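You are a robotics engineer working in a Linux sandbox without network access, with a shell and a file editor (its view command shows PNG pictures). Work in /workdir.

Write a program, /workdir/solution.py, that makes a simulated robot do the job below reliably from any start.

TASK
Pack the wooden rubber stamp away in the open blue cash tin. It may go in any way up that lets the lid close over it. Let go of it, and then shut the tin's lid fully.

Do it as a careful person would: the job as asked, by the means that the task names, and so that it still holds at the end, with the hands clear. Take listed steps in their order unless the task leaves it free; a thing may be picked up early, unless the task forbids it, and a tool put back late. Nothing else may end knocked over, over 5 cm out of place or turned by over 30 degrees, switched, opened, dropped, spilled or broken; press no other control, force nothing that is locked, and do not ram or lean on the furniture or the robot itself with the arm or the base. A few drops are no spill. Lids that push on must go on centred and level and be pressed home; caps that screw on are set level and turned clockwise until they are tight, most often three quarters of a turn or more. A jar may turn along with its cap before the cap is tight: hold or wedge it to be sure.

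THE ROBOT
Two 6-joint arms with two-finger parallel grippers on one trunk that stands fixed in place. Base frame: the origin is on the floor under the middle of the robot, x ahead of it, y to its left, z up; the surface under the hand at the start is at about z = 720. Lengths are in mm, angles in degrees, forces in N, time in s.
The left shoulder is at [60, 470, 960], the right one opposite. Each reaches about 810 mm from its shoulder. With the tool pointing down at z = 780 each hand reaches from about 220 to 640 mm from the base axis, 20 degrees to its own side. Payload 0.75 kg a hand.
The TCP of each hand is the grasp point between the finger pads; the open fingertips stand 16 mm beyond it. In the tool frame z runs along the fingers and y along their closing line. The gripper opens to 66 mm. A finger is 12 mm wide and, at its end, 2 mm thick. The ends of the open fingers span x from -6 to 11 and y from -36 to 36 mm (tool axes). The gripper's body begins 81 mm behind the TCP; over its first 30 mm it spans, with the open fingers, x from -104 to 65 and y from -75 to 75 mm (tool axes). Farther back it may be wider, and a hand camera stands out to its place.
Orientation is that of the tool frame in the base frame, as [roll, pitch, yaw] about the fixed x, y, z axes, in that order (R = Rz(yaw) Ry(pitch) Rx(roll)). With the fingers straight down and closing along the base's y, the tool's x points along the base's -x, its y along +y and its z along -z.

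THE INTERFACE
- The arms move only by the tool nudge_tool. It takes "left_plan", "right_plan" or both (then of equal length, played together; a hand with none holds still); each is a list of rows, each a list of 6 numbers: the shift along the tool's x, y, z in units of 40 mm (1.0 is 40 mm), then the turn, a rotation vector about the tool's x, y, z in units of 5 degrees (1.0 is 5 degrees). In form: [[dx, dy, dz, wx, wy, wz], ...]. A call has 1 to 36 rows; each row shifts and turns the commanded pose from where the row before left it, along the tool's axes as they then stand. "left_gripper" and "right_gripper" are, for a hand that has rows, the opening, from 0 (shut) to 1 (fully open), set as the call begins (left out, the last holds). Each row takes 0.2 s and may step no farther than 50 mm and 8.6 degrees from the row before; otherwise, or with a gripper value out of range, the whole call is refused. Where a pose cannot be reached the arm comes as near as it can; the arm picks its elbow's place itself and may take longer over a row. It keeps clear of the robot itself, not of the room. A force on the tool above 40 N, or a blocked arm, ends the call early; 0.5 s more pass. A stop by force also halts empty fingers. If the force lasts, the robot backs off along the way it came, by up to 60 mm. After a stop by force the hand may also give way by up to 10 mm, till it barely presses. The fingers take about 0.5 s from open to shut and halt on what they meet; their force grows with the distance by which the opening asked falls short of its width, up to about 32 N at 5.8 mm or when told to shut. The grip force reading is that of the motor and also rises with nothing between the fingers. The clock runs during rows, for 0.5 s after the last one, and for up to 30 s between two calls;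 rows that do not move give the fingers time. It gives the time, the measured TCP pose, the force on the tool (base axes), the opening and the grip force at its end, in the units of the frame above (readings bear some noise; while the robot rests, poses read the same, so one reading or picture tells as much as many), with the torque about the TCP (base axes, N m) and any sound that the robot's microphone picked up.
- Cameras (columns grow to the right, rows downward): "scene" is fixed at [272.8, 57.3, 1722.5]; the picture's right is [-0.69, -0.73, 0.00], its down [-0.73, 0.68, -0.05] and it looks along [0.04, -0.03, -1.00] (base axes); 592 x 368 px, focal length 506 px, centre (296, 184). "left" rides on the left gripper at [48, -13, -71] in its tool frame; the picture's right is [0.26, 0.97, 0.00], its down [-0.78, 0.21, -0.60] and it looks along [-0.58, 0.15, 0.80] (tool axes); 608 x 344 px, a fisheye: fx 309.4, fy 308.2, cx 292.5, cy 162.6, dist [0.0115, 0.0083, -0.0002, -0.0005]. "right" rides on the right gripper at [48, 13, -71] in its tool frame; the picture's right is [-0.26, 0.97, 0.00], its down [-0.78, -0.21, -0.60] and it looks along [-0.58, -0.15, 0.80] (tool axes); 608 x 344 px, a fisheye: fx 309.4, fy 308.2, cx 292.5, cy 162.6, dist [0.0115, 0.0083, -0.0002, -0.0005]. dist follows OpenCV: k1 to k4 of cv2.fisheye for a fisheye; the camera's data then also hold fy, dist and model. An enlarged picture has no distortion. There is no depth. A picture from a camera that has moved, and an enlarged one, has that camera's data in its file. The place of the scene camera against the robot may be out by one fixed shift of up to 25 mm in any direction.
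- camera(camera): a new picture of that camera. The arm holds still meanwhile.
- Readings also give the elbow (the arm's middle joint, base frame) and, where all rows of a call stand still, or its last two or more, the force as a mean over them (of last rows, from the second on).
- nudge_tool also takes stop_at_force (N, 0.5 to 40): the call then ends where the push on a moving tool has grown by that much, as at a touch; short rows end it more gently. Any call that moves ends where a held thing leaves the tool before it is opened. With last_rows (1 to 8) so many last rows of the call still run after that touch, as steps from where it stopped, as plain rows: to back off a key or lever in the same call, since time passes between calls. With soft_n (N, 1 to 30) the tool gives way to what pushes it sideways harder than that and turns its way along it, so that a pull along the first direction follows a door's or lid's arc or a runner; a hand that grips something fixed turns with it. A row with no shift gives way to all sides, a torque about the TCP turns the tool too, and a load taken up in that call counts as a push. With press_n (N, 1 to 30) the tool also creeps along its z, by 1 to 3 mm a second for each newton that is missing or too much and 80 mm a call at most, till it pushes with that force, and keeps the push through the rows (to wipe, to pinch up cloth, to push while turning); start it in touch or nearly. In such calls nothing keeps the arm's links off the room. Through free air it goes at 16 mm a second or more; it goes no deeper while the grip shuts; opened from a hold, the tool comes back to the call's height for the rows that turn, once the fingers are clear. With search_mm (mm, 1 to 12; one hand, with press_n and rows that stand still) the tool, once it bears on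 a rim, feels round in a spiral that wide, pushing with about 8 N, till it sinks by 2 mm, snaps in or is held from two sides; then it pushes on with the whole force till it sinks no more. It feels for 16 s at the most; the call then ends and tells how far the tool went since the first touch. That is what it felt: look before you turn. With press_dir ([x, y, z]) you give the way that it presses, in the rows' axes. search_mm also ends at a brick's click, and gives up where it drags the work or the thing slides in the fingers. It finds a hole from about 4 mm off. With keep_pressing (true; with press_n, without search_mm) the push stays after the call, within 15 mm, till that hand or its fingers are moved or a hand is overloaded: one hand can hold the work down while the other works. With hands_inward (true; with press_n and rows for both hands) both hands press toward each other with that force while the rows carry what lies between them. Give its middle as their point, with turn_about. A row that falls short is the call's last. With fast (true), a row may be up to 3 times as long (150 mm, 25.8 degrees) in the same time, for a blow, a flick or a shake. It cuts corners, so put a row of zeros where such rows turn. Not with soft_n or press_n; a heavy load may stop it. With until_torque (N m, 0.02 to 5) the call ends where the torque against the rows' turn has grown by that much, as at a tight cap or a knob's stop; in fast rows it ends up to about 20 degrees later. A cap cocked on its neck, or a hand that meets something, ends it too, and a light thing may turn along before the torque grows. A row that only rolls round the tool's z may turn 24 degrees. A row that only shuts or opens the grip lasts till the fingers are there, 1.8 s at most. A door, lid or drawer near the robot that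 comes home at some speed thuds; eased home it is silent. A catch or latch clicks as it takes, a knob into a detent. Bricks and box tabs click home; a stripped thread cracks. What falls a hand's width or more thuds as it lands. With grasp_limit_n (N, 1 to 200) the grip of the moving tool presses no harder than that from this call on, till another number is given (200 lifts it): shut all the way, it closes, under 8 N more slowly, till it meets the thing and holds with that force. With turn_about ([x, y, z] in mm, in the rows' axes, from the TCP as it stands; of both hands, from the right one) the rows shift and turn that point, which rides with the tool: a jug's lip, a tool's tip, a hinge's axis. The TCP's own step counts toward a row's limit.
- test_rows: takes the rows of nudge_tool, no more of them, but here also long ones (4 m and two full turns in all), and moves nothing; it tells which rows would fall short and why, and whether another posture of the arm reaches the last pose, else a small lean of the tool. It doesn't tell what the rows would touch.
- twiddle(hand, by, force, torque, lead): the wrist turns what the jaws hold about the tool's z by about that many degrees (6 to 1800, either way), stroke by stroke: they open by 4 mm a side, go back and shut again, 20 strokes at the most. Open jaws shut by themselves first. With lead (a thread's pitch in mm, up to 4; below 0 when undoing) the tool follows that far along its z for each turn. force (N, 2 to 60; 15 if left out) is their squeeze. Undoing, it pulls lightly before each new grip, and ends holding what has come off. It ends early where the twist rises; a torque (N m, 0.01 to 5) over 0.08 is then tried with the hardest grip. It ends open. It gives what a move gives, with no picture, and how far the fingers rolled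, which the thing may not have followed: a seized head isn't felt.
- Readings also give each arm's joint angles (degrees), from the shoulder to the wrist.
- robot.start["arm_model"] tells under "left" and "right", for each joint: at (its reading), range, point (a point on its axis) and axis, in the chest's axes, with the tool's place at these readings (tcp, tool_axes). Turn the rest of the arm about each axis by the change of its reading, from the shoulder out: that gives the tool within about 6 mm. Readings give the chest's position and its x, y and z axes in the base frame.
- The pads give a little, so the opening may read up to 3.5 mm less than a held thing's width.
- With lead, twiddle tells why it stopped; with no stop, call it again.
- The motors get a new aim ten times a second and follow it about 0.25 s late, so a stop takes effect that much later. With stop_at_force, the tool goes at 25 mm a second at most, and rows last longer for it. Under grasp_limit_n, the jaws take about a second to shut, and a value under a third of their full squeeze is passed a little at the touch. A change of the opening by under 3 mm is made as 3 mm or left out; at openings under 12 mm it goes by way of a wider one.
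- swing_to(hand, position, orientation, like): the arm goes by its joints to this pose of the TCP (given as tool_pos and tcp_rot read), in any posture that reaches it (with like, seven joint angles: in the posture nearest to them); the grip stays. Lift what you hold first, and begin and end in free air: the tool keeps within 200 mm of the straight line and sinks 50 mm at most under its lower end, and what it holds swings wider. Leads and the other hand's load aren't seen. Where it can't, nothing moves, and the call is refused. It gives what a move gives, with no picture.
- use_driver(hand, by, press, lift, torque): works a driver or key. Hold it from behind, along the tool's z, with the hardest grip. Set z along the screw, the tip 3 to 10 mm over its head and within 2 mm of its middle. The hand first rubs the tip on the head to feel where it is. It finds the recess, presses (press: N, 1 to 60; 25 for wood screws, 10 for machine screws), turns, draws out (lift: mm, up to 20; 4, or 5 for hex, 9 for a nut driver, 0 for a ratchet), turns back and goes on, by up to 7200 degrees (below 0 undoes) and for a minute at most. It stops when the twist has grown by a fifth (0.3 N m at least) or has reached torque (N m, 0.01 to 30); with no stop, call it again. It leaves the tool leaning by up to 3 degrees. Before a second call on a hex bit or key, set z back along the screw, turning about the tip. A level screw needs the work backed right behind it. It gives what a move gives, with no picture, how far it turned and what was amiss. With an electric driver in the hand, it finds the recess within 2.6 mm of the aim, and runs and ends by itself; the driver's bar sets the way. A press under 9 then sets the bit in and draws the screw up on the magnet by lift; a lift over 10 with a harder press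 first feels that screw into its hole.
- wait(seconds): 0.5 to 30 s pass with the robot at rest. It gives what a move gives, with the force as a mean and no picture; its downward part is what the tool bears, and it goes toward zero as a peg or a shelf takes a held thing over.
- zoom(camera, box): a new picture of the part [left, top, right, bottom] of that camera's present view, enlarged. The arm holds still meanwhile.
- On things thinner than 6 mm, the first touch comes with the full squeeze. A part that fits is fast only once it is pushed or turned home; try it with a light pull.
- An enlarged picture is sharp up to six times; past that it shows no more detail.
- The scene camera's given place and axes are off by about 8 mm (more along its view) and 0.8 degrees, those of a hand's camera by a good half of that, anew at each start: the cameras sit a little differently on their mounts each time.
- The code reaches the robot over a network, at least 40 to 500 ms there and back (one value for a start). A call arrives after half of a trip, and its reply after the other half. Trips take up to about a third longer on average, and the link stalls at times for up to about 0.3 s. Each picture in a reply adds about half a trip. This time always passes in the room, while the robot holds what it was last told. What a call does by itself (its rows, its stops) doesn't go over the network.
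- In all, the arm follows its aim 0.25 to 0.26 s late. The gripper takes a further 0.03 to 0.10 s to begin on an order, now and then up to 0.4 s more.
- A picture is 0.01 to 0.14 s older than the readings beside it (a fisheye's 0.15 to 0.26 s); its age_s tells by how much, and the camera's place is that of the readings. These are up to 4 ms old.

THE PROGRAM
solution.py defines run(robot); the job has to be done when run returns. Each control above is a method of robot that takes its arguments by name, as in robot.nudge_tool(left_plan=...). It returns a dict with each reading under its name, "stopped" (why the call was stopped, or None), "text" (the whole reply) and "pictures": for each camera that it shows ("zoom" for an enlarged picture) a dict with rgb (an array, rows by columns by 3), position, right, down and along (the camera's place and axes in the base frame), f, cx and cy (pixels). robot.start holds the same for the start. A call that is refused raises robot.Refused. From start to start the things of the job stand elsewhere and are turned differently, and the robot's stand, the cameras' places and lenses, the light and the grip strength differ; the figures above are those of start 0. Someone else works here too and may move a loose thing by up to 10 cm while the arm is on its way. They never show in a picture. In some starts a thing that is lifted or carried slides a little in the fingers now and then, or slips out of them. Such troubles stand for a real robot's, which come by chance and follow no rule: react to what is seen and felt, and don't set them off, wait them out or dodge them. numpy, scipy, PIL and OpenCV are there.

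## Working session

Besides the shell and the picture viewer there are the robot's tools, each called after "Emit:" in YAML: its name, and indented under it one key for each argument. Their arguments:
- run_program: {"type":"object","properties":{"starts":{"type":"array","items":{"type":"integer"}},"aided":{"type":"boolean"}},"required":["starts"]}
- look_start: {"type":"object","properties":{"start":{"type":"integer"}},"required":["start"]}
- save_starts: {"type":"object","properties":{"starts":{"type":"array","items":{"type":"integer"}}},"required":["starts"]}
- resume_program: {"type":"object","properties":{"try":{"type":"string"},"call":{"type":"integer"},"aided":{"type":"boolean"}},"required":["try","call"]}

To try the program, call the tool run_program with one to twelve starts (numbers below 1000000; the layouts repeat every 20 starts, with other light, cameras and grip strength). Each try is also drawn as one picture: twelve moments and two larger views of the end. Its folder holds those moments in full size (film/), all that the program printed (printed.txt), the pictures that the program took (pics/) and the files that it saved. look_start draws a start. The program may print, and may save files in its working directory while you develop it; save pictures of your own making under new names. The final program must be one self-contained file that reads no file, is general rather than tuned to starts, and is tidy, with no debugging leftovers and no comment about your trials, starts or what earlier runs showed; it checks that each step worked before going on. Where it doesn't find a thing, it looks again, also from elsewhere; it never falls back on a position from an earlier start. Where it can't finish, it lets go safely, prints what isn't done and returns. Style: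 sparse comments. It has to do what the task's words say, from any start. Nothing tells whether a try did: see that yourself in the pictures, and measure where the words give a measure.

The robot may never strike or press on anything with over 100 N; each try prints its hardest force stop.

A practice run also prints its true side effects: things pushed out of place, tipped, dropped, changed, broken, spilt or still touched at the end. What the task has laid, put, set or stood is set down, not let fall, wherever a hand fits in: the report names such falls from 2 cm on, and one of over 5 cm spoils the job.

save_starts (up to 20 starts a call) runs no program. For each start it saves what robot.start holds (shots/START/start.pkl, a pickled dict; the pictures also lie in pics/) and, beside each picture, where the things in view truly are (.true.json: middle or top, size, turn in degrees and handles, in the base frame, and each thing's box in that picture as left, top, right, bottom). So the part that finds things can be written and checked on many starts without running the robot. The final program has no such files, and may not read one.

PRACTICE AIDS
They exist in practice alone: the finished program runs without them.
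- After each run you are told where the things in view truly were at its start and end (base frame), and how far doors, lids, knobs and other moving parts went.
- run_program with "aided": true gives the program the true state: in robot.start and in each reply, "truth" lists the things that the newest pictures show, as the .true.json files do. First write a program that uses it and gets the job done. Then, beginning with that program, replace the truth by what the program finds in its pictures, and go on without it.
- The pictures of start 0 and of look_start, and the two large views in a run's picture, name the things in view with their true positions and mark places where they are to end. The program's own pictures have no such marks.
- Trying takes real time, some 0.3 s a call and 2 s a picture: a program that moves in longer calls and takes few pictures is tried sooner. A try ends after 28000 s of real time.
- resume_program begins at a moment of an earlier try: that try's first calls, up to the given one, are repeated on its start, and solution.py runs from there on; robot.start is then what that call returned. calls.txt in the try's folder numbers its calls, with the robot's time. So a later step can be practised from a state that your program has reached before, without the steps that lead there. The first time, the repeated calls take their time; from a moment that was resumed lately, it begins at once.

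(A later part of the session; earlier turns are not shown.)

View /workdir/dev/m0.png

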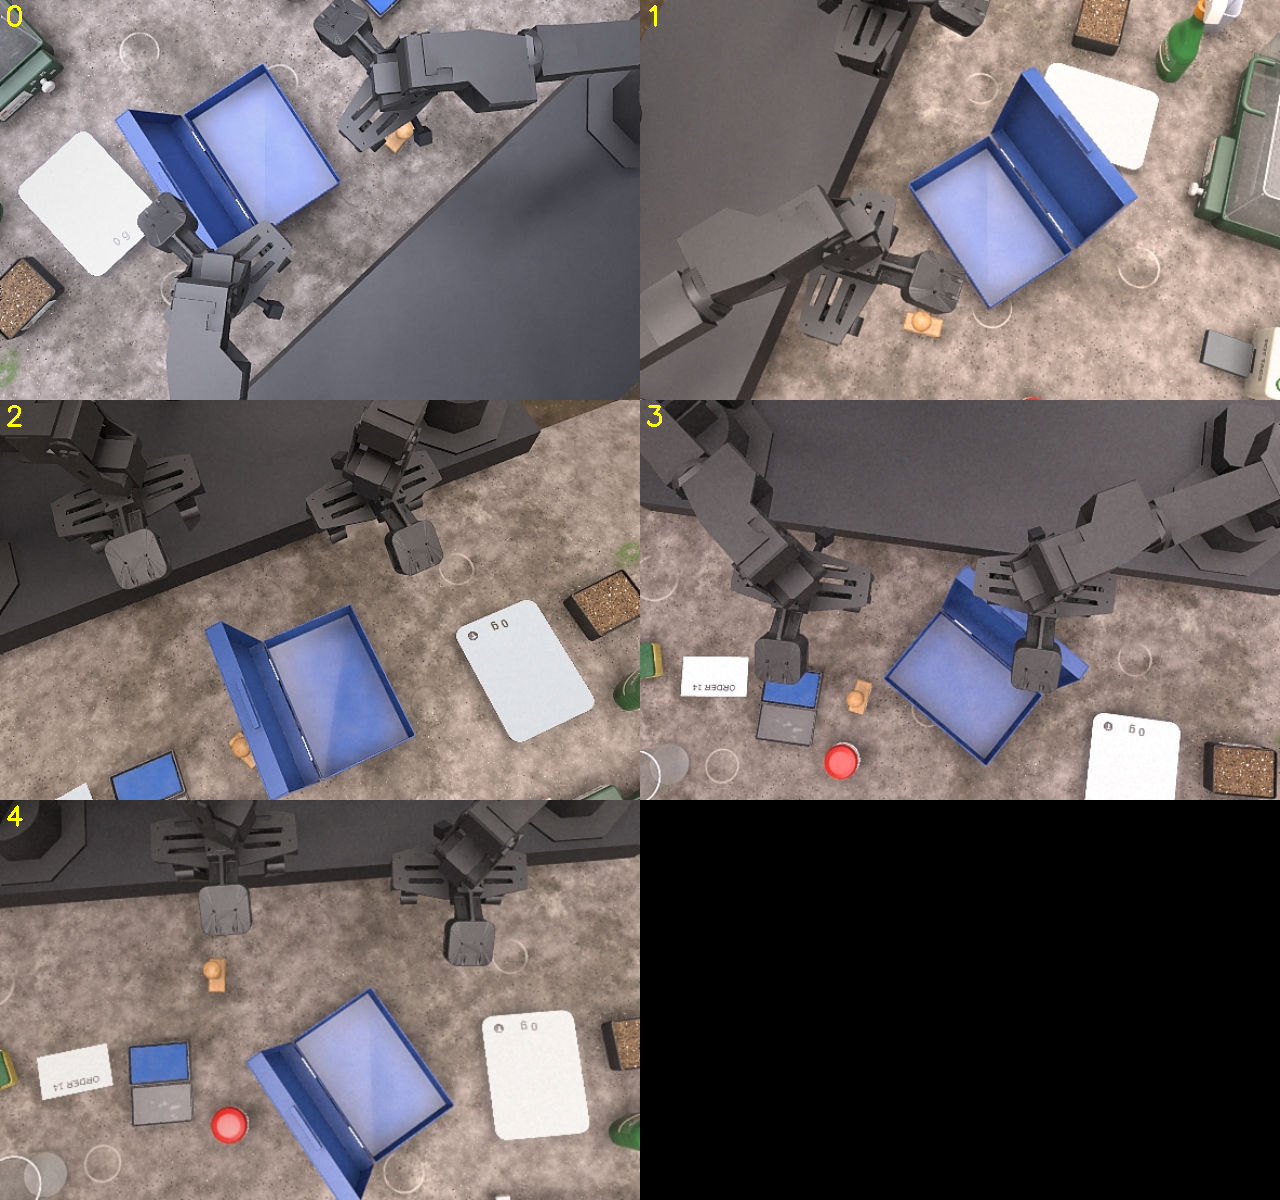

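View /workdir/dev/m1.png

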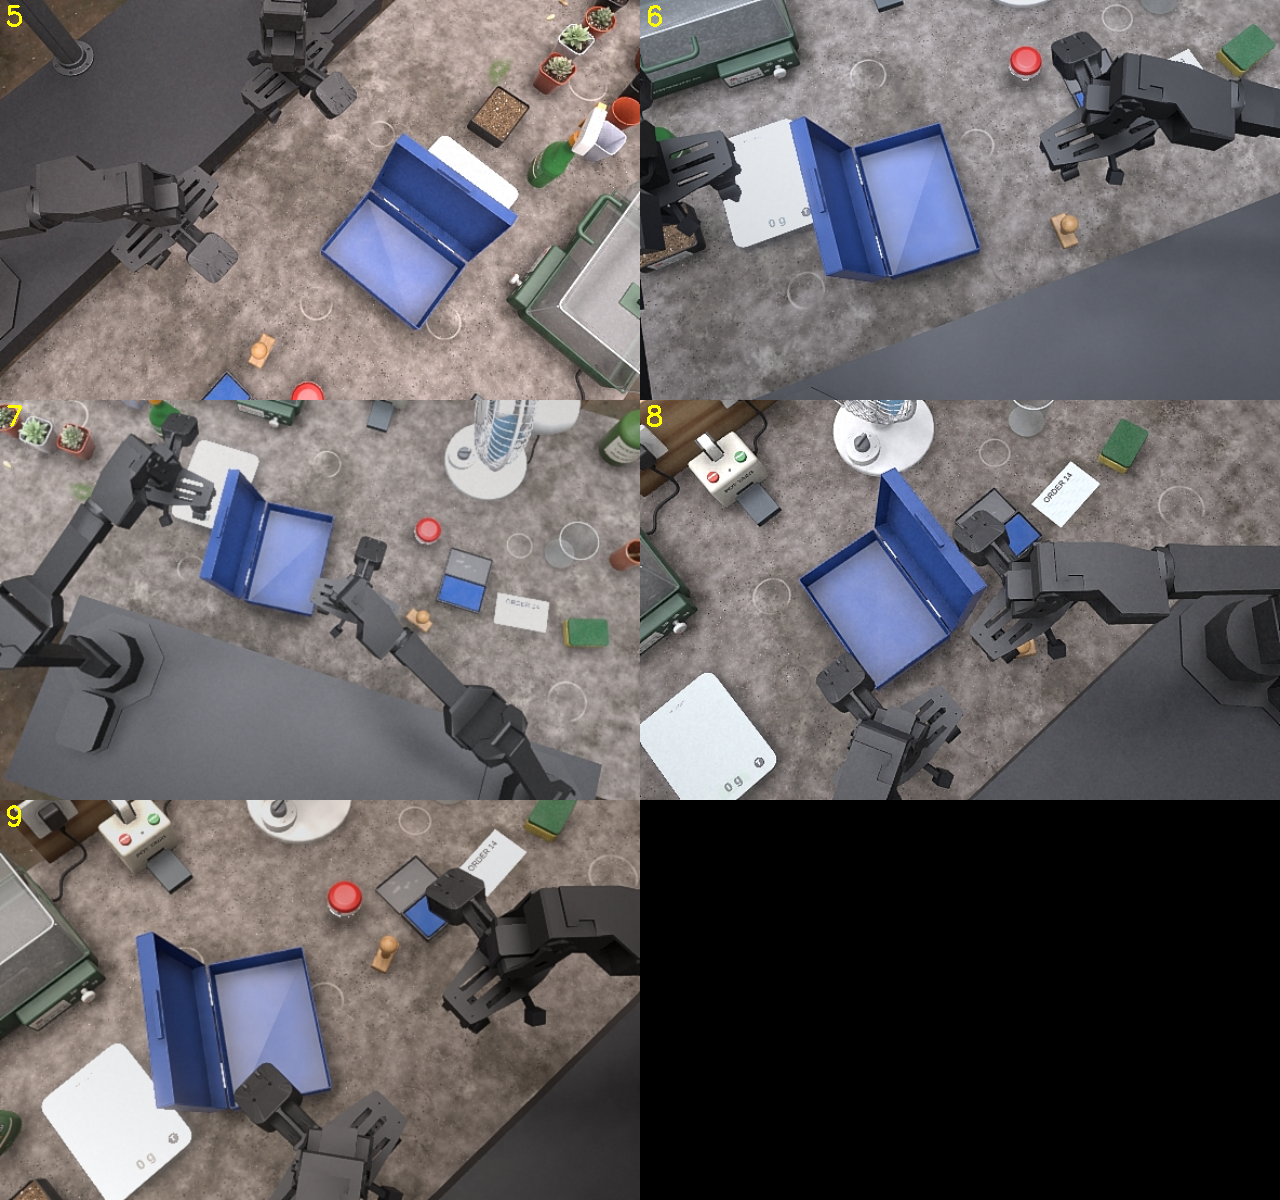

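View /workdir/dev/m2.png

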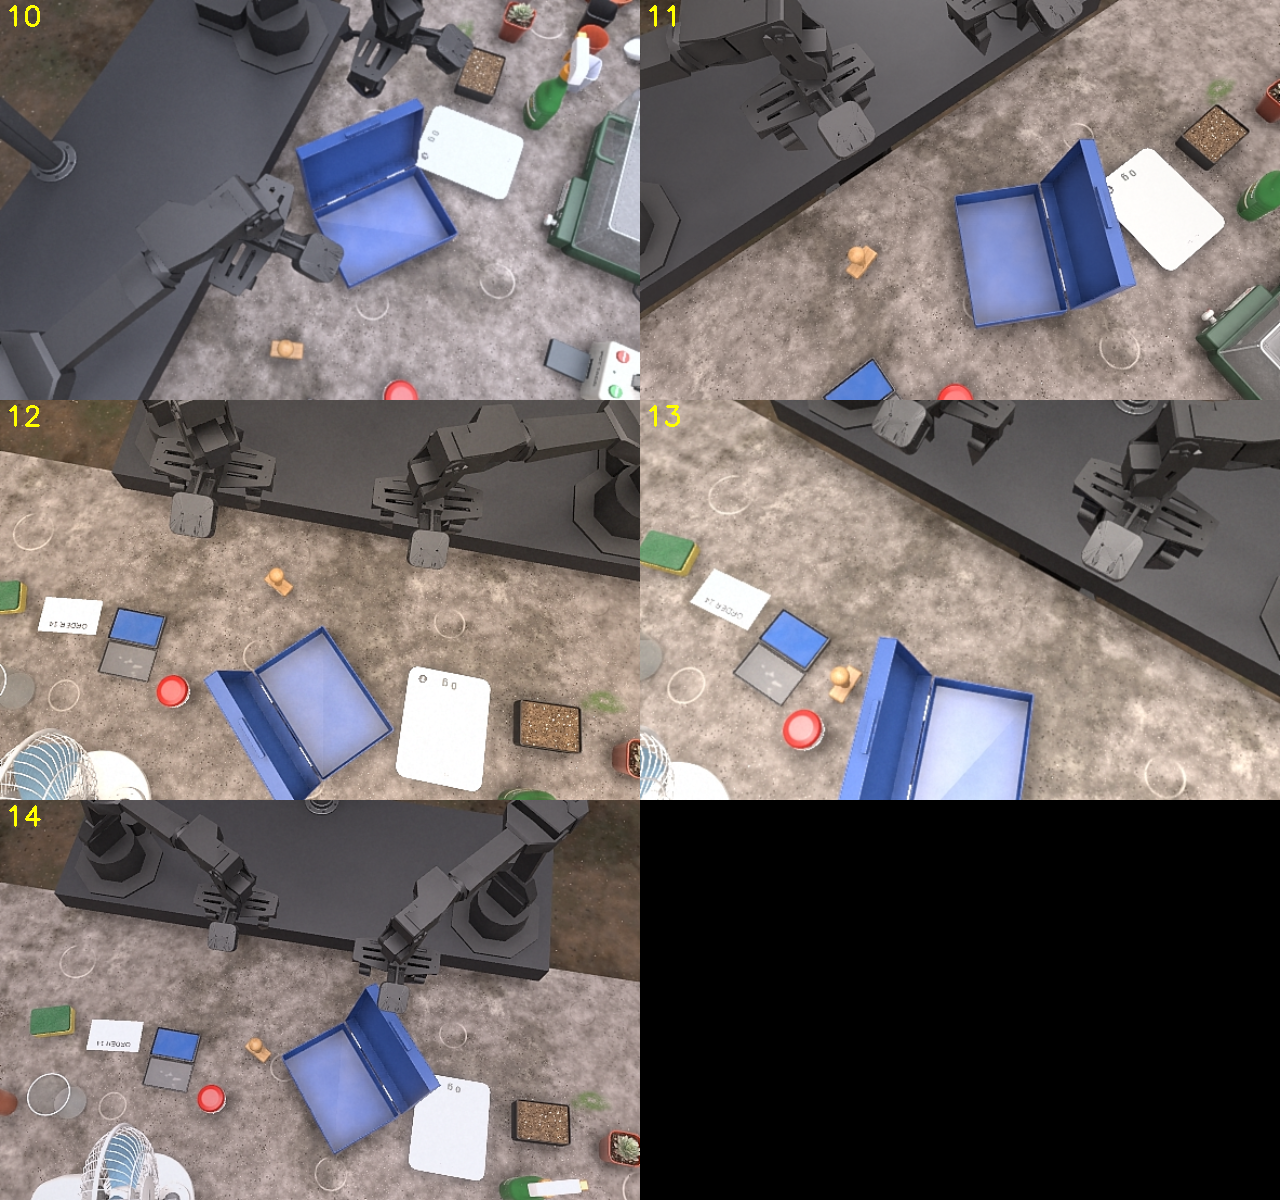

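View /workdir/dev/m3.png

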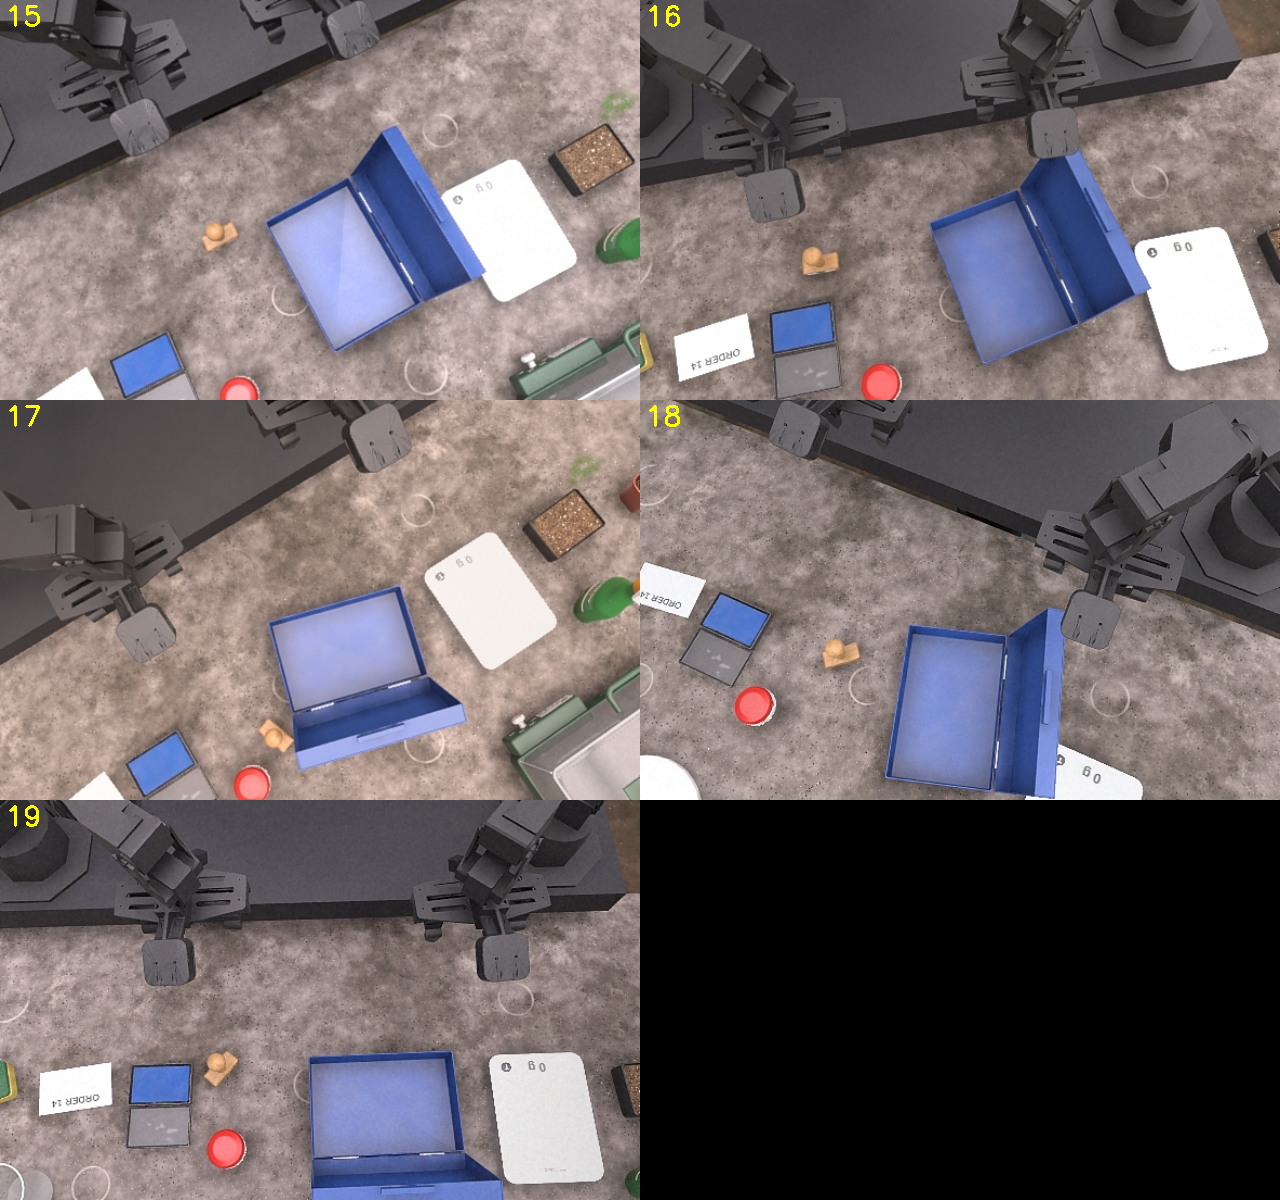

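```bash
cd /workdir; cat > dev/truth.py <<'E'
import json,pickle,glob,numpy as np
def truth(s):
    out={}
    for c in ('scene','left','right'):
        for t in json.load(open(f'/workdir/shots/{s}/pics/000_{c}.true.json'))['things']:
            n=t['name']+('_in' if 'top' in t else '')
            out.setdefault(n,t)
    return out
if __name__=='__main__':
  for s in range(20):
    T=truth(s); d=pickle.load(open(f'/workdir/shots/{s}/start.pkl','rb'))
    print('==',s, d['left_tool_pos'],d['right_tool_pos'],d['chest position'],d['pictures']['scene']['position'],d['pictures']['scene']['along'],d['pictures']['scene']['f'], d['arm_model']['left']['point'][1])
    for n in ('rubber stamp','cash tin','cash tin_in','cash tin lid'):
        t=T.get(n); print('  ',n,{k:v for k,v in t.items() if k not in('name','box','moves')} if t else None)
    print('   others',[(n,t.get('centre'),t.get('size')) for n,t in T.items() if n not in ('rubber stamp','cash tin','cash tin_in','cash tin lid')])
E
python3 dev/truth.py
```

```text
== 0 [311.9, 168.4, 1046.3] [337.0, -109.4, 1045.5] [0.2, -0.0, 959.9] [ 272.8   57.3 1722.5] [ 0.0353 -0.0332 -0.9988] 505.5 [60.0, 470.0, 0.0]
   rubber stamp {'centre': [307.0, -163.0, 759.0], 'size': [62.0, 32.0, 78.0], 'yaw': 97.0, 'tilt': 0, 'foot_top_z': [720.0, 798.0], 'handles': [[307.0, -163.0, 781.0]]}
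   cash tin {'centre': [455.0, 37.0, 746.0], 'size': [250.0, 168.0, 53.0], 'yaw': 170.0, 'tilt': 0, 'foot_top_z': [720.0, 773.0]}
   cash tin_in {'top': [455.0, 37.0, 724.0], 'size': [234.0, 152.0], 'yaw': 170.0}
   cash tin lid {'centre': [477.0, 165.0, 854.0], 'handles': [[479.0, 172.0, 940.0]], 'axis': [-0.99, 0.17, 0.0], 'pivot': [470.0, 122.0, 774.0], 'now': 105.0, 'shut_open': [0.0, 105.0]}
   others [('bench scale tare button', [514.0, 275.0, 739.0], None), ('dial', [640.0, -215.0, 768.0], None), ('kitchen timer', [640.0, -215.0, 737.0], [62.0, 62.0, 34.0]), ('ink pad', [560.0, -340.0, 728.0], [110.0, 144.0, 16.0])]
== 1 [264.5, 118.8, 1108.9] [324.2, -141.2, 1046.3] [0.2, -0.0, 959.9] [ 449.  -209.9 1661.7] [-0.1083  0.319  -0.9415] 505.5 [60.0, 470.0, 0.0]
   rubber stamp {'centre': [381.0, -136.0, 759.0], 'size': [62.0, 32.0, 78.0], 'yaw': 6.0, 'tilt': 0, 'foot_top_z': [720.0, 798.0], 'handles': [[381.0, -136.0, 781.0]]}
   cash tin {'centre': [428.0, 64.0, 746.0], 'size': [250.0, 168.0, 53.0], 'yaw': 143.0, 'tilt': 0, 'foot_top_z': [720.0, 773.0]}
   cash tin_in {'top': [428.0, 64.0, 724.0], 'size': [234.0, 152.0], 'yaw': 143.0}
   cash tin lid {'centre': [507.0, 167.0, 854.0], 'handles': [[511.0, 173.0, 940.0]], 'axis': [-0.79, 0.61, 0.0], 'pivot': [480.0, 132.0, 774.0], 'now': 105.0, 'shut_open': [0.0, 105.0]}
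   others [('dial', [590.0, -215.0, 768.0], None), ('ink pad', [510.0, -340.0, 728.0], [110.0, 144.0, 16.0]), ('kitchen timer', [590.0, -215.0, 737.0], [62.0, 62.0, 34.0])]
== 2 [326.9, 135.8, 1046.4] [269.5, -108.2, 1084.1] [-0.1, -0.1, 960.2] [ 604.5  -48.6 1636. ] [-0.3242  0.1361 -0.9362] 473.7 [60.0, 470.0, 0.0]
   rubber stamp {'centre': [487.0, -122.0, 759.0], 'size': [62.0, 32.0, 78.0], 'yaw': 21.0, 'tilt': 0, 'foot_top_z': [720.0, 798.0], 'handles': [[487.0, -122.0, 781.0]]}
   cash tin {'centre': [457.0, 58.0, 746.0], 'size': [250.0, 168.0, 53.0], 'yaw': 1.0, 'tilt': 0, 'foot_top_z': [720.0, 773.0]}
   cash tin_in {'top': [457.0, 58.0, 724.0], 'size': [234.0, 152.0], 'yaw': 1.0}
   cash tin lid {'centre': [459.0, -72.0, 854.0], 'handles': [[459.0, -79.0, 940.0]], 'axis': [1.0, 0.02, 0.0], 'pivot': [458.0, -28.0, 774.0], 'now': 105.0, 'shut_open': [0.0, 105.0]}
   others [('bench scale tare button', [464.0, 325.0, 739.0], None)]
== 3 [272.5, 99.9, 1090.0] [313.1, -165.9, 1075.5] [0.1, 0.1, 960.0] [ 361.8    2.  1724.7] [-0.1247 -0.0181 -0.992 ] 462.0 [60.0, 470.0, 0.0]
   rubber stamp {'centre': [474.0, -155.0, 759.0], 'size': [62.0, 32.0, 78.0], 'yaw': 172.0, 'tilt': 0, 'foot_top_z': [720.0, 798.0], 'handles': [[474.0, -155.0, 781.0]]}
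   cash tin {'centre': [426.0, 38.0, 746.0], 'size': [250.0, 168.0, 53.0], 'yaw': -122.0, 'tilt': 0, 'foot_top_z': [720.0, 773.0]}
   cash tin_in {'top': [426.0, 38.0, 724.0], 'size': [234.0, 152.0], 'yaw': -122.0}
   cash tin lid {'centre': [315.0, 107.0, 854.0], 'handles': [[310.0, 110.0, 940.0]], 'axis': [-0.53, -0.85, 0.0], 'pivot': [353.0, 83.0, 774.0], 'now': 105.0, 'shut_open': [0.0, 105.0]}
   others [('ink pad', [510.0, -290.0, 728.0], [110.0, 144.0, 16.0]), ('dial', [590.0, -165.0, 768.0], None), ('kitchen timer', [590.0, -165.0, 737.0], [62.0, 62.0, 34.0])]
== 4 [312.3, 167.8, 1046.6] [275.0, -92.3, 1090.8] [0.1, -0.0, 959.9] [ 538.4  -14.7 1732.4] [-0.148   0.0117 -0.9889] 505.5 [60.0, 470.0, 0.0]
   rubber stamp {'centre': [323.0, -177.0, 759.0], 'size': [62.0, 32.0, 78.0], 'yaw': -5.0, 'tilt': 0, 'foot_top_z': [720.0, 798.0], 'handles': [[323.0, -177.0, 781.0]]}
   cash tin {'centre': [524.0, 87.0, 746.0], 'size': [250.0, 168.0, 53.0], 'yaw': 30.0, 'tilt': 0, 'foot_top_z': [720.0, 773.0]}
   cash tin_in {'top': [524.0, 87.0, 724.0], 'size': [234.0, 152.0], 'yaw': 30.0}
   cash tin lid {'centre': [589.0, -26.0, 854.0], 'handles': [[592.0, -32.0, 940.0]], 'axis': [0.87, 0.5, 0.0], 'pivot': [567.0, 12.0, 774.0], 'now': 105.0, 'shut_open': [0.0, 105.0]}
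   others [('bench scale tare button', [464.0, 325.0, 739.0], None), ('bench scale', [550.0, 380.0, 729.0], [170.0, 220.0, 18.0])]
== 5 [313.1, 165.9, 1046.5] [339.6, -99.5, 1045.4] [-0.1, 0.0, 960.0] [ 598.5 -103.7 1701.5] [-0.2069  0.2299 -0.951 ] 426.7 [60.0, 470.0, 0.0]
   rubber stamp {'centre': [513.0, -163.0, 759.0], 'size': [62.0, 32.0, 78.0], 'yaw': 104.0, 'tilt': 0, 'foot_top_z': [720.0, 798.0], 'handles': [[513.0, -163.0, 781.0]]}
   cash tin {'centre': [588.0, 151.0, 746.0], 'size': [250.0, 168.0, 53.0], 'yaw': -177.0, 'tilt': 0, 'foot_top_z': [720.0, 773.0]}
   cash tin_in {'top': [588.0, 151.0, 724.0], 'size': [234.0, 152.0], 'yaw': -177.0}
   cash tin lid {'centre': [582.0, 281.0, 854.0], 'handles': [[582.0, 288.0, 940.0]], 'axis': [-1.0, -0.05, 0.0], 'pivot': [584.0, 237.0, 774.0], 'now': 105.0, 'shut_open': [0.0, 105.0]}
   others [('bench scale tare button', [514.0, 325.0, 739.0], None), ('dial', [640.0, -165.0, 768.0], None), ('ink pad', [560.0, -290.0, 728.0], [110.0, 144.0, 16.0]), ('kitchen timer', [640.0, -165.0, 737.0], [62.0, 62.0, 34.0])]
== 6 [383.1, 417.8, 1113.9] [286.5, -43.9, 1045.0] [-0.1, 0.1, 959.9] [  96.9  199.8 1725.7] [ 0.2644 -0.1002 -0.9592] 505.5 [60.0, 470.0, 0.0]
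   rubber stamp {'centre': [262.0, -58.0, 759.0], 'size': [62.0, 32.0, 78.0], 'yaw': 0.0, 'tilt': 0, 'foot_top_z': [720.0, 798.0], 'handles': [[262.0, -58.0, 781.0]]}
   cash tin {'centre': [409.0, 177.0, 746.0], 'size': [250.0, 168.0, 53.0], 'yaw': 176.0, 'tilt': 0, 'foot_top_z': [720.0, 773.0]}
   cash tin_in {'top': [409.0, 177.0, 724.0], 'size': [234.0, 152.0], 'yaw': 176.0}
   cash tin lid {'centre': [417.0, 307.0, 854.0], 'handles': [[418.0, 314.0, 940.0]], 'axis': [-1.0, 0.06, 0.0], 'pivot': [415.0, 263.0, 774.0], 'now': 105.0, 'shut_open': [0.0, 105.0]}
   others [('bench scale tare button', [464.0, 375.0, 739.0], None), ('plant mister trigger', [652.0, 630.0, 900.0], None), ('dial', [590.0, -115.0, 768.0], None), ('bench scale', [550.0, 430.0, 729.0], [170.0, 220.0, 18.0]), ('ink pad', [510.0, -240.0, 728.0], [110.0, 144.0, 16.0]), ('kitchen timer', [590.0, -115.0, 737.0], [62.0, 62.0, 34.0])]
== 7 [357.7, 340.4, 1139.4] [289.8, -3.0, 1044.0] [-0.1, 0.1, 960.0] [  96.5   12.6 2058.4] [ 0.1845  0.0599 -0.981 ] 505.5 [60.0, 470.0, 0.0]
   rubber stamp {'centre': [377.0, -159.0, 759.0], 'size': [62.0, 32.0, 78.0], 'yaw': -111.0, 'tilt': 0, 'foot_top_z': [720.0, 798.0], 'handles': [[377.0, -159.0, 781.0]]}
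   cash tin {'centre': [421.0, 187.0, 746.0], 'size': [250.0, 168.0, 53.0], 'yaw': -175.0, 'tilt': 0, 'foot_top_z': [720.0, 773.0]}
   cash tin_in {'top': [421.0, 187.0, 724.0], 'size': [234.0, 152.0], 'yaw': -175.0}
   cash tin lid {'centre': [409.0, 317.0, 854.0], 'handles': [[408.0, 323.0, 940.0]], 'axis': [-1.0, -0.09, 0.0], 'pivot': [413.0, 273.0, 774.0], 'now': 105.0, 'shut_open': [0.0, 105.0]}
   others [('bench scale tare button', [464.0, 375.0, 739.0], None), ('dial', [590.0, -115.0, 768.0], None), ('kitchen timer', [590.0, -115.0, 737.0], [62.0, 62.0, 34.0]), ('ink pad', [510.0, -240.0, 728.0], [110.0, 144.0, 16.0])]
== 8 [287.7, 34.8, 1045.0] [310.5, -170.2, 1072.2] [-0.1, 0.0, 959.8] [ 249.8   -4.4 1746.8] [ 0.174  -0.1551 -0.9724] 502.7 [60.0, 470.0, 0.0]
   rubber stamp {'centre': [306.0, -205.0, 759.0], 'size': [62.0, 32.0, 78.0], 'yaw': -119.0, 'tilt': 0, 'foot_top_z': [720.0, 798.0], 'handles': [[306.0, -205.0, 781.0]]}
   cash tin {'centre': [539.0, -53.0, 746.0], 'size': [250.0, 168.0, 53.0], 'yaw': -5.0, 'tilt': 0, 'foot_top_z': [720.0, 773.0]}
   cash tin_in {'top': [539.0, -53.0, 724.0], 'size': [234.0, 152.0], 'yaw': -5.0}
   cash tin lid {'centre': [527.0, -183.0, 854.0], 'handles': [[527.0, -189.0, 940.0]], 'axis': [1.0, -0.09, 0.0], 'pivot': [531.0, -139.0, 774.0], 'now': 105.0, 'shut_open': [0.0, 105.0]}
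   others [('dial', [590.0, -215.0, 768.0], None), ('bench scale tare button', [464.0, 275.0, 739.0], None), ('ink pad', [510.0, -340.0, 728.0], [110.0, 144.0, 16.0])]
== 9 [317.0, 159.4, 1045.9] [338.8, -101.9, 1045.4] [-0.1, -0.1, 960.0] [ 323.6  180.6 1675.2] [ 0.2065 -0.1856 -0.9607] 505.5 [60.0, 470.0, 0.0]
   rubber stamp {'centre': [519.0, -157.0, 759.0], 'size': [62.0, 32.0, 78.0], 'yaw': -67.0, 'tilt': 0, 'foot_top_z': [720.0, 798.0], 'handles': [[519.0, -157.0, 781.0]]}
   cash tin {'centre': [551.0, 89.0, 746.0], 'size': [250.0, 168.0, 53.0], 'yaw': 150.0, 'tilt': 0, 'foot_top_z': [720.0, 773.0]}
   cash tin_in {'top': [551.0, 89.0, 724.0], 'size': [234.0, 152.0], 'yaw': 150.0}
   cash tin lid {'centre': [615.0, 202.0, 854.0], 'handles': [[619.0, 208.0, 940.0]], 'axis': [-0.87, 0.49, 0.0], 'pivot': [593.0, 164.0, 774.0], 'now': 105.0, 'shut_open': [0.0, 105.0]}
   others [('bench scale tare button', [514.0, 325.0, 739.0], None), ('dial', [640.0, -165.0, 768.0], None), ('ink pad', [560.0, -290.0, 728.0], [110.0, 144.0, 16.0]), ('kitchen timer', [640.0, -165.0, 737.0], [62.0, 62.0, 34.0])]
== 10 [337.1, 290.0, 1075.0] [289.0, -23.9, 1045.2] [0.1, 0.1, 960.0] [ 436.3 -137.  1685.6] [-0.1407  0.3093 -0.9405] 431.0 [60.0, 470.0, 0.0]
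   rubber stamp {'centre': [363.0, -125.0, 759.0], 'size': [62.0, 32.0, 78.0], 'yaw': 19.0, 'tilt': 0, 'foot_top_z': [720.0, 798.0], 'handles': [[363.0, -125.0, 781.0]]}
   cash tin {'centre': [441.0, 181.0, 746.0], 'size': [250.0, 168.0, 53.0], 'yaw': -130.0, 'tilt': 0, 'foot_top_z': [720.0, 773.0]}
   cash tin_in {'top': [441.0, 181.0, 724.0], 'size': [234.0, 152.0], 'yaw': -130.0}
   cash tin lid {'centre': [341.0, 265.0, 854.0], 'handles': [[336.0, 269.0, 940.0]], 'axis': [-0.64, -0.76, 0.0], 'pivot': [375.0, 236.0, 774.0], 'now': 105.0, 'shut_open': [0.0, 105.0]}
   others [('bench scale tare button', [464.0, 375.0, 739.0], None), ('dial', [590.0, -115.0, 768.0], None), ('bench scale', [550.0, 430.0, 729.0], [170.0, 220.0, 18.0]), ('ink pad', [510.0, -240.0, 728.0], [110.0, 144.0, 16.0]), ('kitchen timer', [590.0, -115.0, 737.0], [62.0, 62.0, 34.0])]
== 11 [304.1, 182.7, 1113.8] [276.1, -88.5, 1103.4] [-0.1, 0.1, 959.9] [ 627.6 -155.  1670.8] [-0.2935  0.2274 -0.9285] 455.2 [60.0, 470.0, 0.0]
   rubber stamp {'centre': [329.0, -156.0, 759.0], 'size': [62.0, 32.0, 78.0], 'yaw': -73.0, 'tilt': 0, 'foot_top_z': [720.0, 798.0], 'handles': [[329.0, -156.0, 781.0]]}
   cash tin {'centre': [492.0, 74.0, 746.0], 'size': [250.0, 168.0, 53.0], 'yaw': 151.0, 'tilt': 0, 'foot_top_z': [720.0, 773.0]}
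   cash tin_in {'top': [492.0, 74.0, 724.0], 'size': [234.0, 152.0], 'yaw': 151.0}
   cash tin lid {'centre': [555.0, 188.0, 854.0], 'handles': [[558.0, 194.0, 940.0]], 'axis': [-0.88, 0.48, 0.0], 'pivot': [533.0, 149.0, 774.0], 'now': 105.0, 'shut_open': [0.0, 105.0]}
   others []
== 12 [289.0, 27.2, 1044.6] [331.9, -254.8, 1116.8] [0.0, -0.0, 960.1] [ 643.2  -60.4 1728. ] [-0.308  -0.0582 -0.9496] 441.0 [60.0, 470.0, 0.0]
   rubber stamp {'centre': [317.0, -214.0, 759.0], 'size': [62.0, 32.0, 78.0], 'yaw': 62.0, 'tilt': 0, 'foot_top_z': [720.0, 798.0], 'handles': [[317.0, -214.0, 781.0]]}
   cash tin {'centre': [549.0, -69.0, 746.0], 'size': [250.0, 168.0, 53.0], 'yaw': 45.0, 'tilt': 0, 'foot_top_z': [720.0, 773.0]}
   cash tin_in {'top': [549.0, -69.0, 724.0], 'size': [234.0, 152.0], 'yaw': 45.0}
   cash tin lid {'centre': [641.0, -161.0, 854.0], 'handles': [[646.0, -166.0, 940.0]], 'axis': [0.71, 0.71, 0.0], 'pivot': [610.0, -130.0, 774.0], 'now': 105.0, 'shut_open': [0.0, 105.0]}
   others [('bench scale tare button', [464.0, 125.0, 739.0], None), ('bench scale', [550.0, 180.0, 729.0], [170.0, 220.0, 18.0]), ('dial', [590.0, -365.0, 768.0], None)]
== 13 [261.0, 127.3, 1076.6] [261.8, -124.8, 1097.4] [0.1, 0.2, 960.0] [ 636.1  141.6 1659.3] [-0.3271 -0.2041 -0.9227] 505.5 [60.0, 470.0, 0.0]
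   rubber stamp {'centre': [540.0, -163.0, 759.0], 'size': [62.0, 32.0, 78.0], 'yaw': -177.0, 'tilt': 0, 'foot_top_z': [720.0, 798.0], 'handles': [[540.0, -163.0, 781.0]]}
   cash tin {'centre': [538.0, 91.0, 746.0], 'size': [250.0, 168.0, 53.0], 'yaw': 22.0, 'tilt': 0, 'foot_top_z': [720.0, 773.0]}
   cash tin_in {'top': [538.0, 91.0, 724.0], 'size': [234.0, 152.0], 'yaw': 22.0}
   cash tin lid {'centre': [587.0, -30.0, 854.0], 'handles': [[590.0, -36.0, 940.0]], 'axis': [0.93, 0.38, 0.0], 'pivot': [571.0, 11.0, 774.0], 'now': 105.0, 'shut_open': [0.0, 105.0]}
   others []
== 14 [348.7, 231.3, 1046.4] [281.5, -70.2, 1045.1] [0.1, 0.0, 960.0] [ 760.   183.8 1999.7] [-0.3313 -0.0589 -0.9417] 505.5 [60.0, 470.0, 0.0]
   rubber stamp {'centre': [453.0, -40.0, 759.0], 'size': [62.0, 32.0, 78.0], 'yaw': -120.0, 'tilt': 0, 'foot_top_z': [720.0, 798.0], 'handles': [[453.0, -40.0, 781.0]]}
   cash tin {'centre': [510.0, 166.0, 746.0], 'size': [250.0, 168.0, 53.0], 'yaw': -141.0, 'tilt': 0, 'foot_top_z': [720.0, 773.0]}
   cash tin_in {'top': [510.0, 166.0, 724.0], 'size': [234.0, 152.0], 'yaw': -141.0}
   cash tin lid {'centre': [428.0, 267.0, 854.0], 'handles': [[424.0, 272.0, 940.0]], 'axis': [-0.78, -0.63, 0.0], 'pivot': [456.0, 233.0, 774.0], 'now': 105.0, 'shut_open': [0.0, 105.0]}
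   others [('bench scale tare button', [464.0, 375.0, 739.0], None), ('dial', [590.0, -115.0, 768.0], None), ('ink pad', [510.0, -240.0, 728.0], [110.0, 144.0, 16.0]), ('bench scale', [550.0, 430.0, 729.0], [170.0, 220.0, 18.0]), ('kitchen timer', [590.0, -115.0, 737.0], [62.0, 62.0, 34.0])]
== 15 [272.3, 100.2, 1083.7] [263.3, -121.5, 1073.4] [0.1, 0.0, 959.8] [ 594.4  -45.1 1691.4] [-0.2148  0.1057 -0.9709] 505.5 [60.0, 470.0, 0.0]
   rubber stamp {'centre': [380.0, -138.0, 759.0], 'size': [62.0, 32.0, 78.0], 'yaw': 92.0, 'tilt': 0, 'foot_top_z': [720.0, 798.0], 'handles': [[380.0, -138.0, 781.0]]}
   cash tin {'centre': [522.0, 33.0, 746.0], 'size': [250.0, 168.0, 53.0], 'yaw': -178.0, 'tilt': 0, 'foot_top_z': [720.0, 773.0]}
   cash tin_in {'top': [522.0, 33.0, 724.0], 'size': [234.0, 152.0], 'yaw': -178.0}
   cash tin lid {'centre': [517.0, 163.0, 854.0], 'handles': [[517.0, 170.0, 940.0]], 'axis': [-1.0, -0.04, 0.0], 'pivot': [519.0, 119.0, 774.0], 'now': 105.0, 'shut_open': [0.0, 105.0]}
   others []
== 16 [320.6, 150.9, 1045.9] [329.4, -130.4, 1046.9] [0.1, -0.1, 960.0] [ 634.3    7.8 1658.1] [-0.3486  0.0612 -0.9353] 484.6 [60.0, 470.0, 0.0]
   rubber stamp {'centre': [369.0, -199.0, 759.0], 'size': [62.0, 32.0, 78.0], 'yaw': 90.0, 'tilt': 0, 'foot_top_z': [720.0, 798.0], 'handles': [[369.0, -199.0, 781.0]]}
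   cash tin {'centre': [453.0, 108.0, 746.0], 'size': [250.0, 168.0, 53.0], 'yaw': -169.0, 'tilt': 0, 'foot_top_z': [720.0, 773.0]}
   cash tin_in {'top': [453.0, 108.0, 724.0], 'size': [234.0, 152.0], 'yaw': -169.0}
   cash tin lid {'centre': [429.0, 236.0, 854.0], 'handles': [[428.0, 243.0, 940.0]], 'axis': [-0.98, -0.18, 0.0], 'pivot': [437.0, 193.0, 774.0], 'now': 105.0, 'shut_open': [0.0, 105.0]}
   others [('ink pad', [510.0, -240.0, 728.0], [110.0, 144.0, 16.0]), ('dial', [590.0, -115.0, 768.0], None), ('kitchen timer', [590.0, -115.0, 737.0], [62.0, 62.0, 34.0]), ('bench scale tare button', [464.0, 375.0, 739.0], None), ('index card', [475.0, -395.0, 721.0], [127.0, 76.0, 2.0])]
== 17 [273.8, 225.6, 1151.5] [285.2, -53.2, 1044.6] [-0.0, 0.2, 960.2] [ 507.    57.  1688.9] [-0.1456  0.0948 -0.9848] 470.9 [60.0, 470.0, 0.0]
   rubber stamp {'centre': [543.0, -41.0, 759.0], 'size': [62.0, 32.0, 78.0], 'yaw': 17.0, 'tilt': 0, 'foot_top_z': [720.0, 798.0], 'handles': [[543.0, -41.0, 781.0]]}
   cash tin {'centre': [483.0, 150.0, 746.0], 'size': [250.0, 168.0, 53.0], 'yaw': 73.0, 'tilt': 0, 'foot_top_z': [720.0, 773.0]}
   cash tin_in {'top': [483.0, 150.0, 724.0], 'size': [234.0, 152.0], 'yaw': 73.0}
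   cash tin lid {'centre': [608.0, 112.0, 854.0], 'handles': [[614.0, 110.0, 940.0]], 'axis': [0.29, 0.96, 0.0], 'pivot': [565.0, 125.0, 774.0], 'now': 105.0, 'shut_open': [0.0, 105.0]}
   others [('dial', [590.0, -115.0, 768.0], None), ('ink pad', [510.0, -240.0, 728.0], [110.0, 144.0, 16.0]), ('kitchen timer', [590.0, -115.0, 737.0], [62.0, 62.0, 34.0])]
== 18 [338.3, 245.5, 1047.1] [275.9, -87.9, 1079.9] [0.0, -0.0, 960.0] [ 605.6  188.4 1659.5] [-0.2991 -0.136  -0.9445] 501.9 [60.0, 470.0, 0.0]
   rubber stamp {'centre': [504.0, -85.0, 759.0], 'size': [62.0, 32.0, 78.0], 'yaw': -49.0, 'tilt': 0, 'foot_top_z': [720.0, 798.0], 'handles': [[504.0, -85.0, 781.0]]}
   cash tin {'centre': [509.0, 125.0, 746.0], 'size': [250.0, 168.0, 53.0], 'yaw': -163.0, 'tilt': 0, 'foot_top_z': [720.0, 773.0]}
   cash tin_in {'top': [509.0, 125.0, 724.0], 'size': [234.0, 152.0], 'yaw': -163.0}
   cash tin lid {'centre': [471.0, 250.0, 854.0], 'handles': [[469.0, 256.0, 940.0]], 'axis': [-0.96, -0.29, 0.0], 'pivot': [484.0, 207.0, 774.0], 'now': 105.0, 'shut_open': [0.0, 105.0]}
   others [('bench scale tare button', [514.0, 325.0, 739.0], None), ('bench scale', [600.0, 380.0, 729.0], [170.0, 220.0, 18.0])]
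== 19 [348.8, 231.6, 1047.1] [339.4, -101.9, 1044.6] [-0.2, 0.1, 960.1] [ 669.6   41.5 1678.9] [-0.3168  0.0071 -0.9485] 488.0 [60.0, 470.0, 0.0]
   rubber stamp {'centre': [449.0, -133.0, 759.0], 'size': [62.0, 32.0, 78.0], 'yaw': -41.0, 'tilt': 0, 'foot_top_z': [720.0, 798.0], 'handles': [[449.0, -133.0, 781.0]]}
   cash tin {'centre': [524.0, 150.0, 746.0], 'size': [250.0, 168.0, 53.0], 'yaw': 91.0, 'tilt': 0, 'foot_top_z': [720.0, 773.0]}
   cash tin_in {'top': [524.0, 150.0, 724.0], 'size': [234.0, 152.0], 'yaw': 91.0}
   cash tin lid {'centre': [654.0, 151.0, 854.0], 'handles': [[661.0, 151.0, 940.0]], 'axis': [-0.01, 1.0, 0.0], 'pivot': [610.0, 151.0, 774.0], 'now': 105.0, 'shut_open': [0.0, 105.0]}
   others [('bench scale tare button', [464.0, 375.0, 739.0], None), ('dial', [590.0, -115.0, 768.0], None), ('ink pad', [510.0, -240.0, 728.0], [110.0, 144.0, 16.0]), ('kitchen timer', [590.0, -115.0, 737.0], [62.0, 62.0, 34.0]), ('bench scale', [550.0, 430.0, 729.0], [170.0, 220.0, 18.0])]
```

```bash
cd /workdir; cat > solution.py <<'E'
import numpy as np, pickle
from scipy.spatial.transform import Rotation as Ro
def pose(r,h): return np.array(r[h+'_tool_pos']), Ro.from_euler('xyz',r[h+'_tcp_rot'],degrees=True).as_matrix()
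def rows(p0,R0,p1,R1,n):
    out=[];rv=Ro.from_matrix(R0.T@R1).as_rotvec()/n;R=R0
    for i in range(n):
        out.append(list(R.T@(p1-p0)/n/40)+list(np.degrees(rv)/5));R=R@Ro.from_rotvec(rv).as_matrix()
    return [[float(x) for x in r] for r in out]
def proj(c,P):
    d=np.array(P)-c['position'];return np.array([c['cx']+c['f']*d@c['right']/(d@c['along']),c['cy']+c['f']*d@c['down']/(d@c['along'])])
def run(robot):
    s=robot.start
    print(s.keys()); print(s['truth'])
    D=np.diag([-1.,1,-1])
    pl,Rl=pose(s,'left');pr,Rr=pose(s,'right')
    r=robot.nudge_tool(left_plan=rows(pl,Rl,np.array([250,400,1100.]),D,10),right_plan=rows(pr,Rr,np.array([250,-400,1100.]),D,10))
    print(r['text'],r.keys(),r['pictures'].keys())
    r=robot.nudge_tool(left_plan=[[0]*6],right_plan=[[0]*6]);print(r['text'])
    r=robot.nudge_tool(left_plan=[[0]*6]*3,right_plan=[[0]*6]*3);print(r['text'])
    r=robot.camera(camera='scene');print(r['text'],r.keys())
    c=r['pictures']['scene']
    T={t['name']:t for t in r['truth']} if isinstance(r['truth'],list) else {t['name']:t for t in r['truth']['things']}
    u=proj(c,T['rubber stamp']['centre'])
    z=robot.zoom(camera='scene',box=[int(u[0]-48),int(u[1]-30),int(u[0]+48),int(u[1]+30)]);print(z['text'],{k:(v if k!='rgb' else v.shape) for k,v in z['pictures']['zoom'].items()})
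    u=proj(c,T['cash tin lid']['pivot'])
    z=robot.zoom(camera='scene',box=[int(u[0]-120),int(u[1]-110),int(u[0]+120),int(u[1]+110)]);print(z['text'],{k:(v if k!='rgb' else v.shape) for k,v in z['pictures']['zoom'].items()})
    st=np.array(T['rubber stamp']['centre'])
    p1=st+[0,0,130]
    t=robot.test_rows(right_plan=rows(np.array([250,-400,1100.]),D,p1,D,10));print(t)
    t=robot.test_rows(right_plan=rows(np.array([250,-400,1100.]),D,np.array([588,151,780.]),D,4));print(t)
    r=robot.nudge_tool(right_plan=rows(np.array([250,-400,1100.]),D,p1,D,12));print(r['text'])
    r=robot.camera(camera='right')
    z=robot.zoom(camera='right',box=[150,0,450,200]);print(z['text'],{k:(v if k!='rgb' else v.shape) for k,v in z['pictures']['zoom'].items()})
    R2=Ro.from_euler('z',75,degrees=True).as_matrix()@Ro.from_euler('y',-50,degrees=True).as_matrix()@D
    p2=st+[0,0,25]-R2[:,2]*100
    r=robot.nudge_tool(right_plan=rows(p1,D,p2,R2,16));print(r['text'])
    r=robot.camera(camera='right')
    z=robot.zoom(camera='right',box=[150,0,450,200])
    r=robot.nudge_tool(right_plan=[[0]*6]*3,right_gripper=0);print(r['text'])
    r=robot.camera(camera='right')
E
```

```text
(no output)
```

Emit:
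run_program:
  starts: [0]
  aided: true

```text
start 0: the program ran to its end; ended at 19 s after 16 calls; force stops 0; side effects: none; picture: runs/002_start0/film.png
truly, at the start (base frame, mm): rubber stamp middle [307.0, -163.0, 759.0], turned 97.0 degrees; cash tin top [455.0, 37.0, 724.0], turned 170.0 degrees; cash tin lid middle [477.0, 165.0, 854.0], turned to 105.0 degrees (shut 0.0, open 105.0); cash tin middle [455.0, 37.0, 746.0], turned 170.0 degrees; bench scale tare button middle [514.0, 275.0, 739.0], slid to -0.0 (shut 0.0, open 2.0); dial middle [640.0, -215.0, 768.0], turned to 0.0 degrees (shut 0.0, open 355.0); kitchen timer middle [640.0, -215.0, 737.0], turned -90.0 degrees; ink pad middle [560.0, -340.0, 728.0], turned -90.0 degrees
truly, at the end (base frame, mm): rubber stamp middle [307.0, -163.0, 759.0], turned 97.0 degrees; cash tin top [455.0, 37.0, 724.0], turned 170.0 degrees; cash tin lid middle [477.0, 165.0, 854.0], turned to 105.0 degrees (shut 0.0, open 105.0); ink pad middle [560.0, -340.0, 728.0], turned -90.0 degrees; cash tin middle [455.0, 37.0, 746.0], turned 170.0 degrees; dial middle [640.0, -215.0, 768.0], turned to 0.0 degrees (shut 0.0, open 355.0); kitchen timer middle [640.0, -215.0, 737.0], turned -90.0 degrees; index card middle [525.0, -495.0, 721.0], turned -83.0 degrees
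truly, parts that move: cash tin lid turns from 0 (shut) to 105 (open) degrees: 105 at the start, 105 to 105 on the way, 105 at the end; bench scale tare button slides from 0 (shut) to 2 (open) mm: -0 at the start, -0 to -0 on the way, -0 at the end; dial turns from 0 (shut) to 355 (open) degrees: 0 at the start, 0 to 0 on the way, 0 at the end

left_ft_force: [5.5, -2.9, 2.3]
left_torque: [0.03, -0.26, 0.03]
left_opening: 66.0
left_grip_force: 0.1
left_joint angles: [19.6, -29.1, 0.0, 109.9, 0.3, 99.2, 19.9]
left_elbow: [-27.9, 501.0, 1251.1]
right_tool_pos: [305.5, -165.5, 893.4]
right_tcp_rot: [179.8, 0.0, 179.9]
right_ft_force: [-8.6, -13.1, 0.0]
right_torque: [-0.22, 0.27, -0.05]
right_opening: 66.0
right_grip_force: 0.1
right_joint angles: [51.0, 13.4, 0.0, 105.4, 0.2, 61.0, 51.1]
right_elbow: [140.0, -370.9, 1237.9]
right joints allow a turn about the tool's z of: [120.0, -220.0]
chest position: [0.2, -0.0, 959.9]
chest axes: [[1.0, 0.0, 0.0], [0.0, 1.0, 0.0], [0.0, 0.0, 1.0]]
1.69 times; it has an f, cx and cy of its own {'position': array([ 257.3, -151.9,  963.7]), 'right': array([0.2579, 0.9662, 0.0039]), 'down': array([ 0.7743, -0.2091,  0.5972]), 'along': array([ 0.5779, -0.151 , -0.8021]), 'f': 521.4, 'cx': 285.9, 'cy': 436.0, 'age_s': 0.22, 'rgb': (608, 608, 3)}
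t: 15.9
left_tool_pos: [250.0, 401.3, 1099.3]
left_tcp_rot: [-179.7, -0.1, -179.6]
left_ft_force: [4.0, -3.6, 1.7]
left_torque: [0.02, -0.17, 0.05]
left_opening: 66.0
left_grip_force: 0.1
left_joint angles: [19.5, -29.1, 0.0, 110.0, 0.3, 99.2, 19.9]
left_elbow: [-28.9, 500.9, 1251.0]
right_tool_pos: [291.7, -231.5, 855.0]
right_tcp_rot: [-178.5, 50.8, -103.9]
right_ft_force: [2.2, 3.1, 7.4]
right_torque: [-0.36, -0.03, -0.04]
right_opening: 66.0
right_grip_force: 0.0
right_joint angles: [25.3, 4.8, 0.0, 150.5, 108.7, 38.1, -150.5]
right_elbow: [136.0, -433.8, 1253.8]
right joints allow a turn about the tool's z of: [320.0, -20.0]
chest position: [0.2, -0.0, 959.9]
chest axes: [[1.0, 0.0, 0.0], [0.0, 1.0, 0.0], [0.0, 0.0, 1.0]]
t: 18.6
left_tool_pos: [249.8, 401.5, 1099.2]
left_tcp_rot: [-179.7, -0.1, -179.6]
left_ft_force: [4.6, -2.7, 0.6]
left_mean force: [4.39, -2.63, 1.11]
left_torque: [-0.02, -0.2, 0.03]
left_opening: 66.0
left_grip_force: 0.1
left_joint angles: [19.5, -29.2, 0.0, 110.0, 0.3, 99.2, 19.9]
left_elbow: [-29.0, 502.1, 1251.0]
right_tool_pos: [290.7, -233.1, 853.9]
right_tcp_rot: [-179.3, 50.7, -104.4]
right_ft_force: [-0.8, 2.4, 5.0]
right_mean force: [-0.82, 2.84, 5.41]
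right_torque: [-0.36, -0.03, -0.24]
right_opening: 0.0
right_grip_force: 23.9
right_joint angles: [24.9, 5.0, 0.0, 150.6, 107.9, 38.5, -150.0]
right_elbow: [137.9, -434.0, 1254.0]
right joints allow a turn about the tool's z of: [320.0, -20.0]
chest position: [0.2, -0.0, 959.9]
chest axes: [[1.0, 0.0, 0.0], [0.0, 1.0, 0.0], [0.0, 0.0, 1.0]]
```

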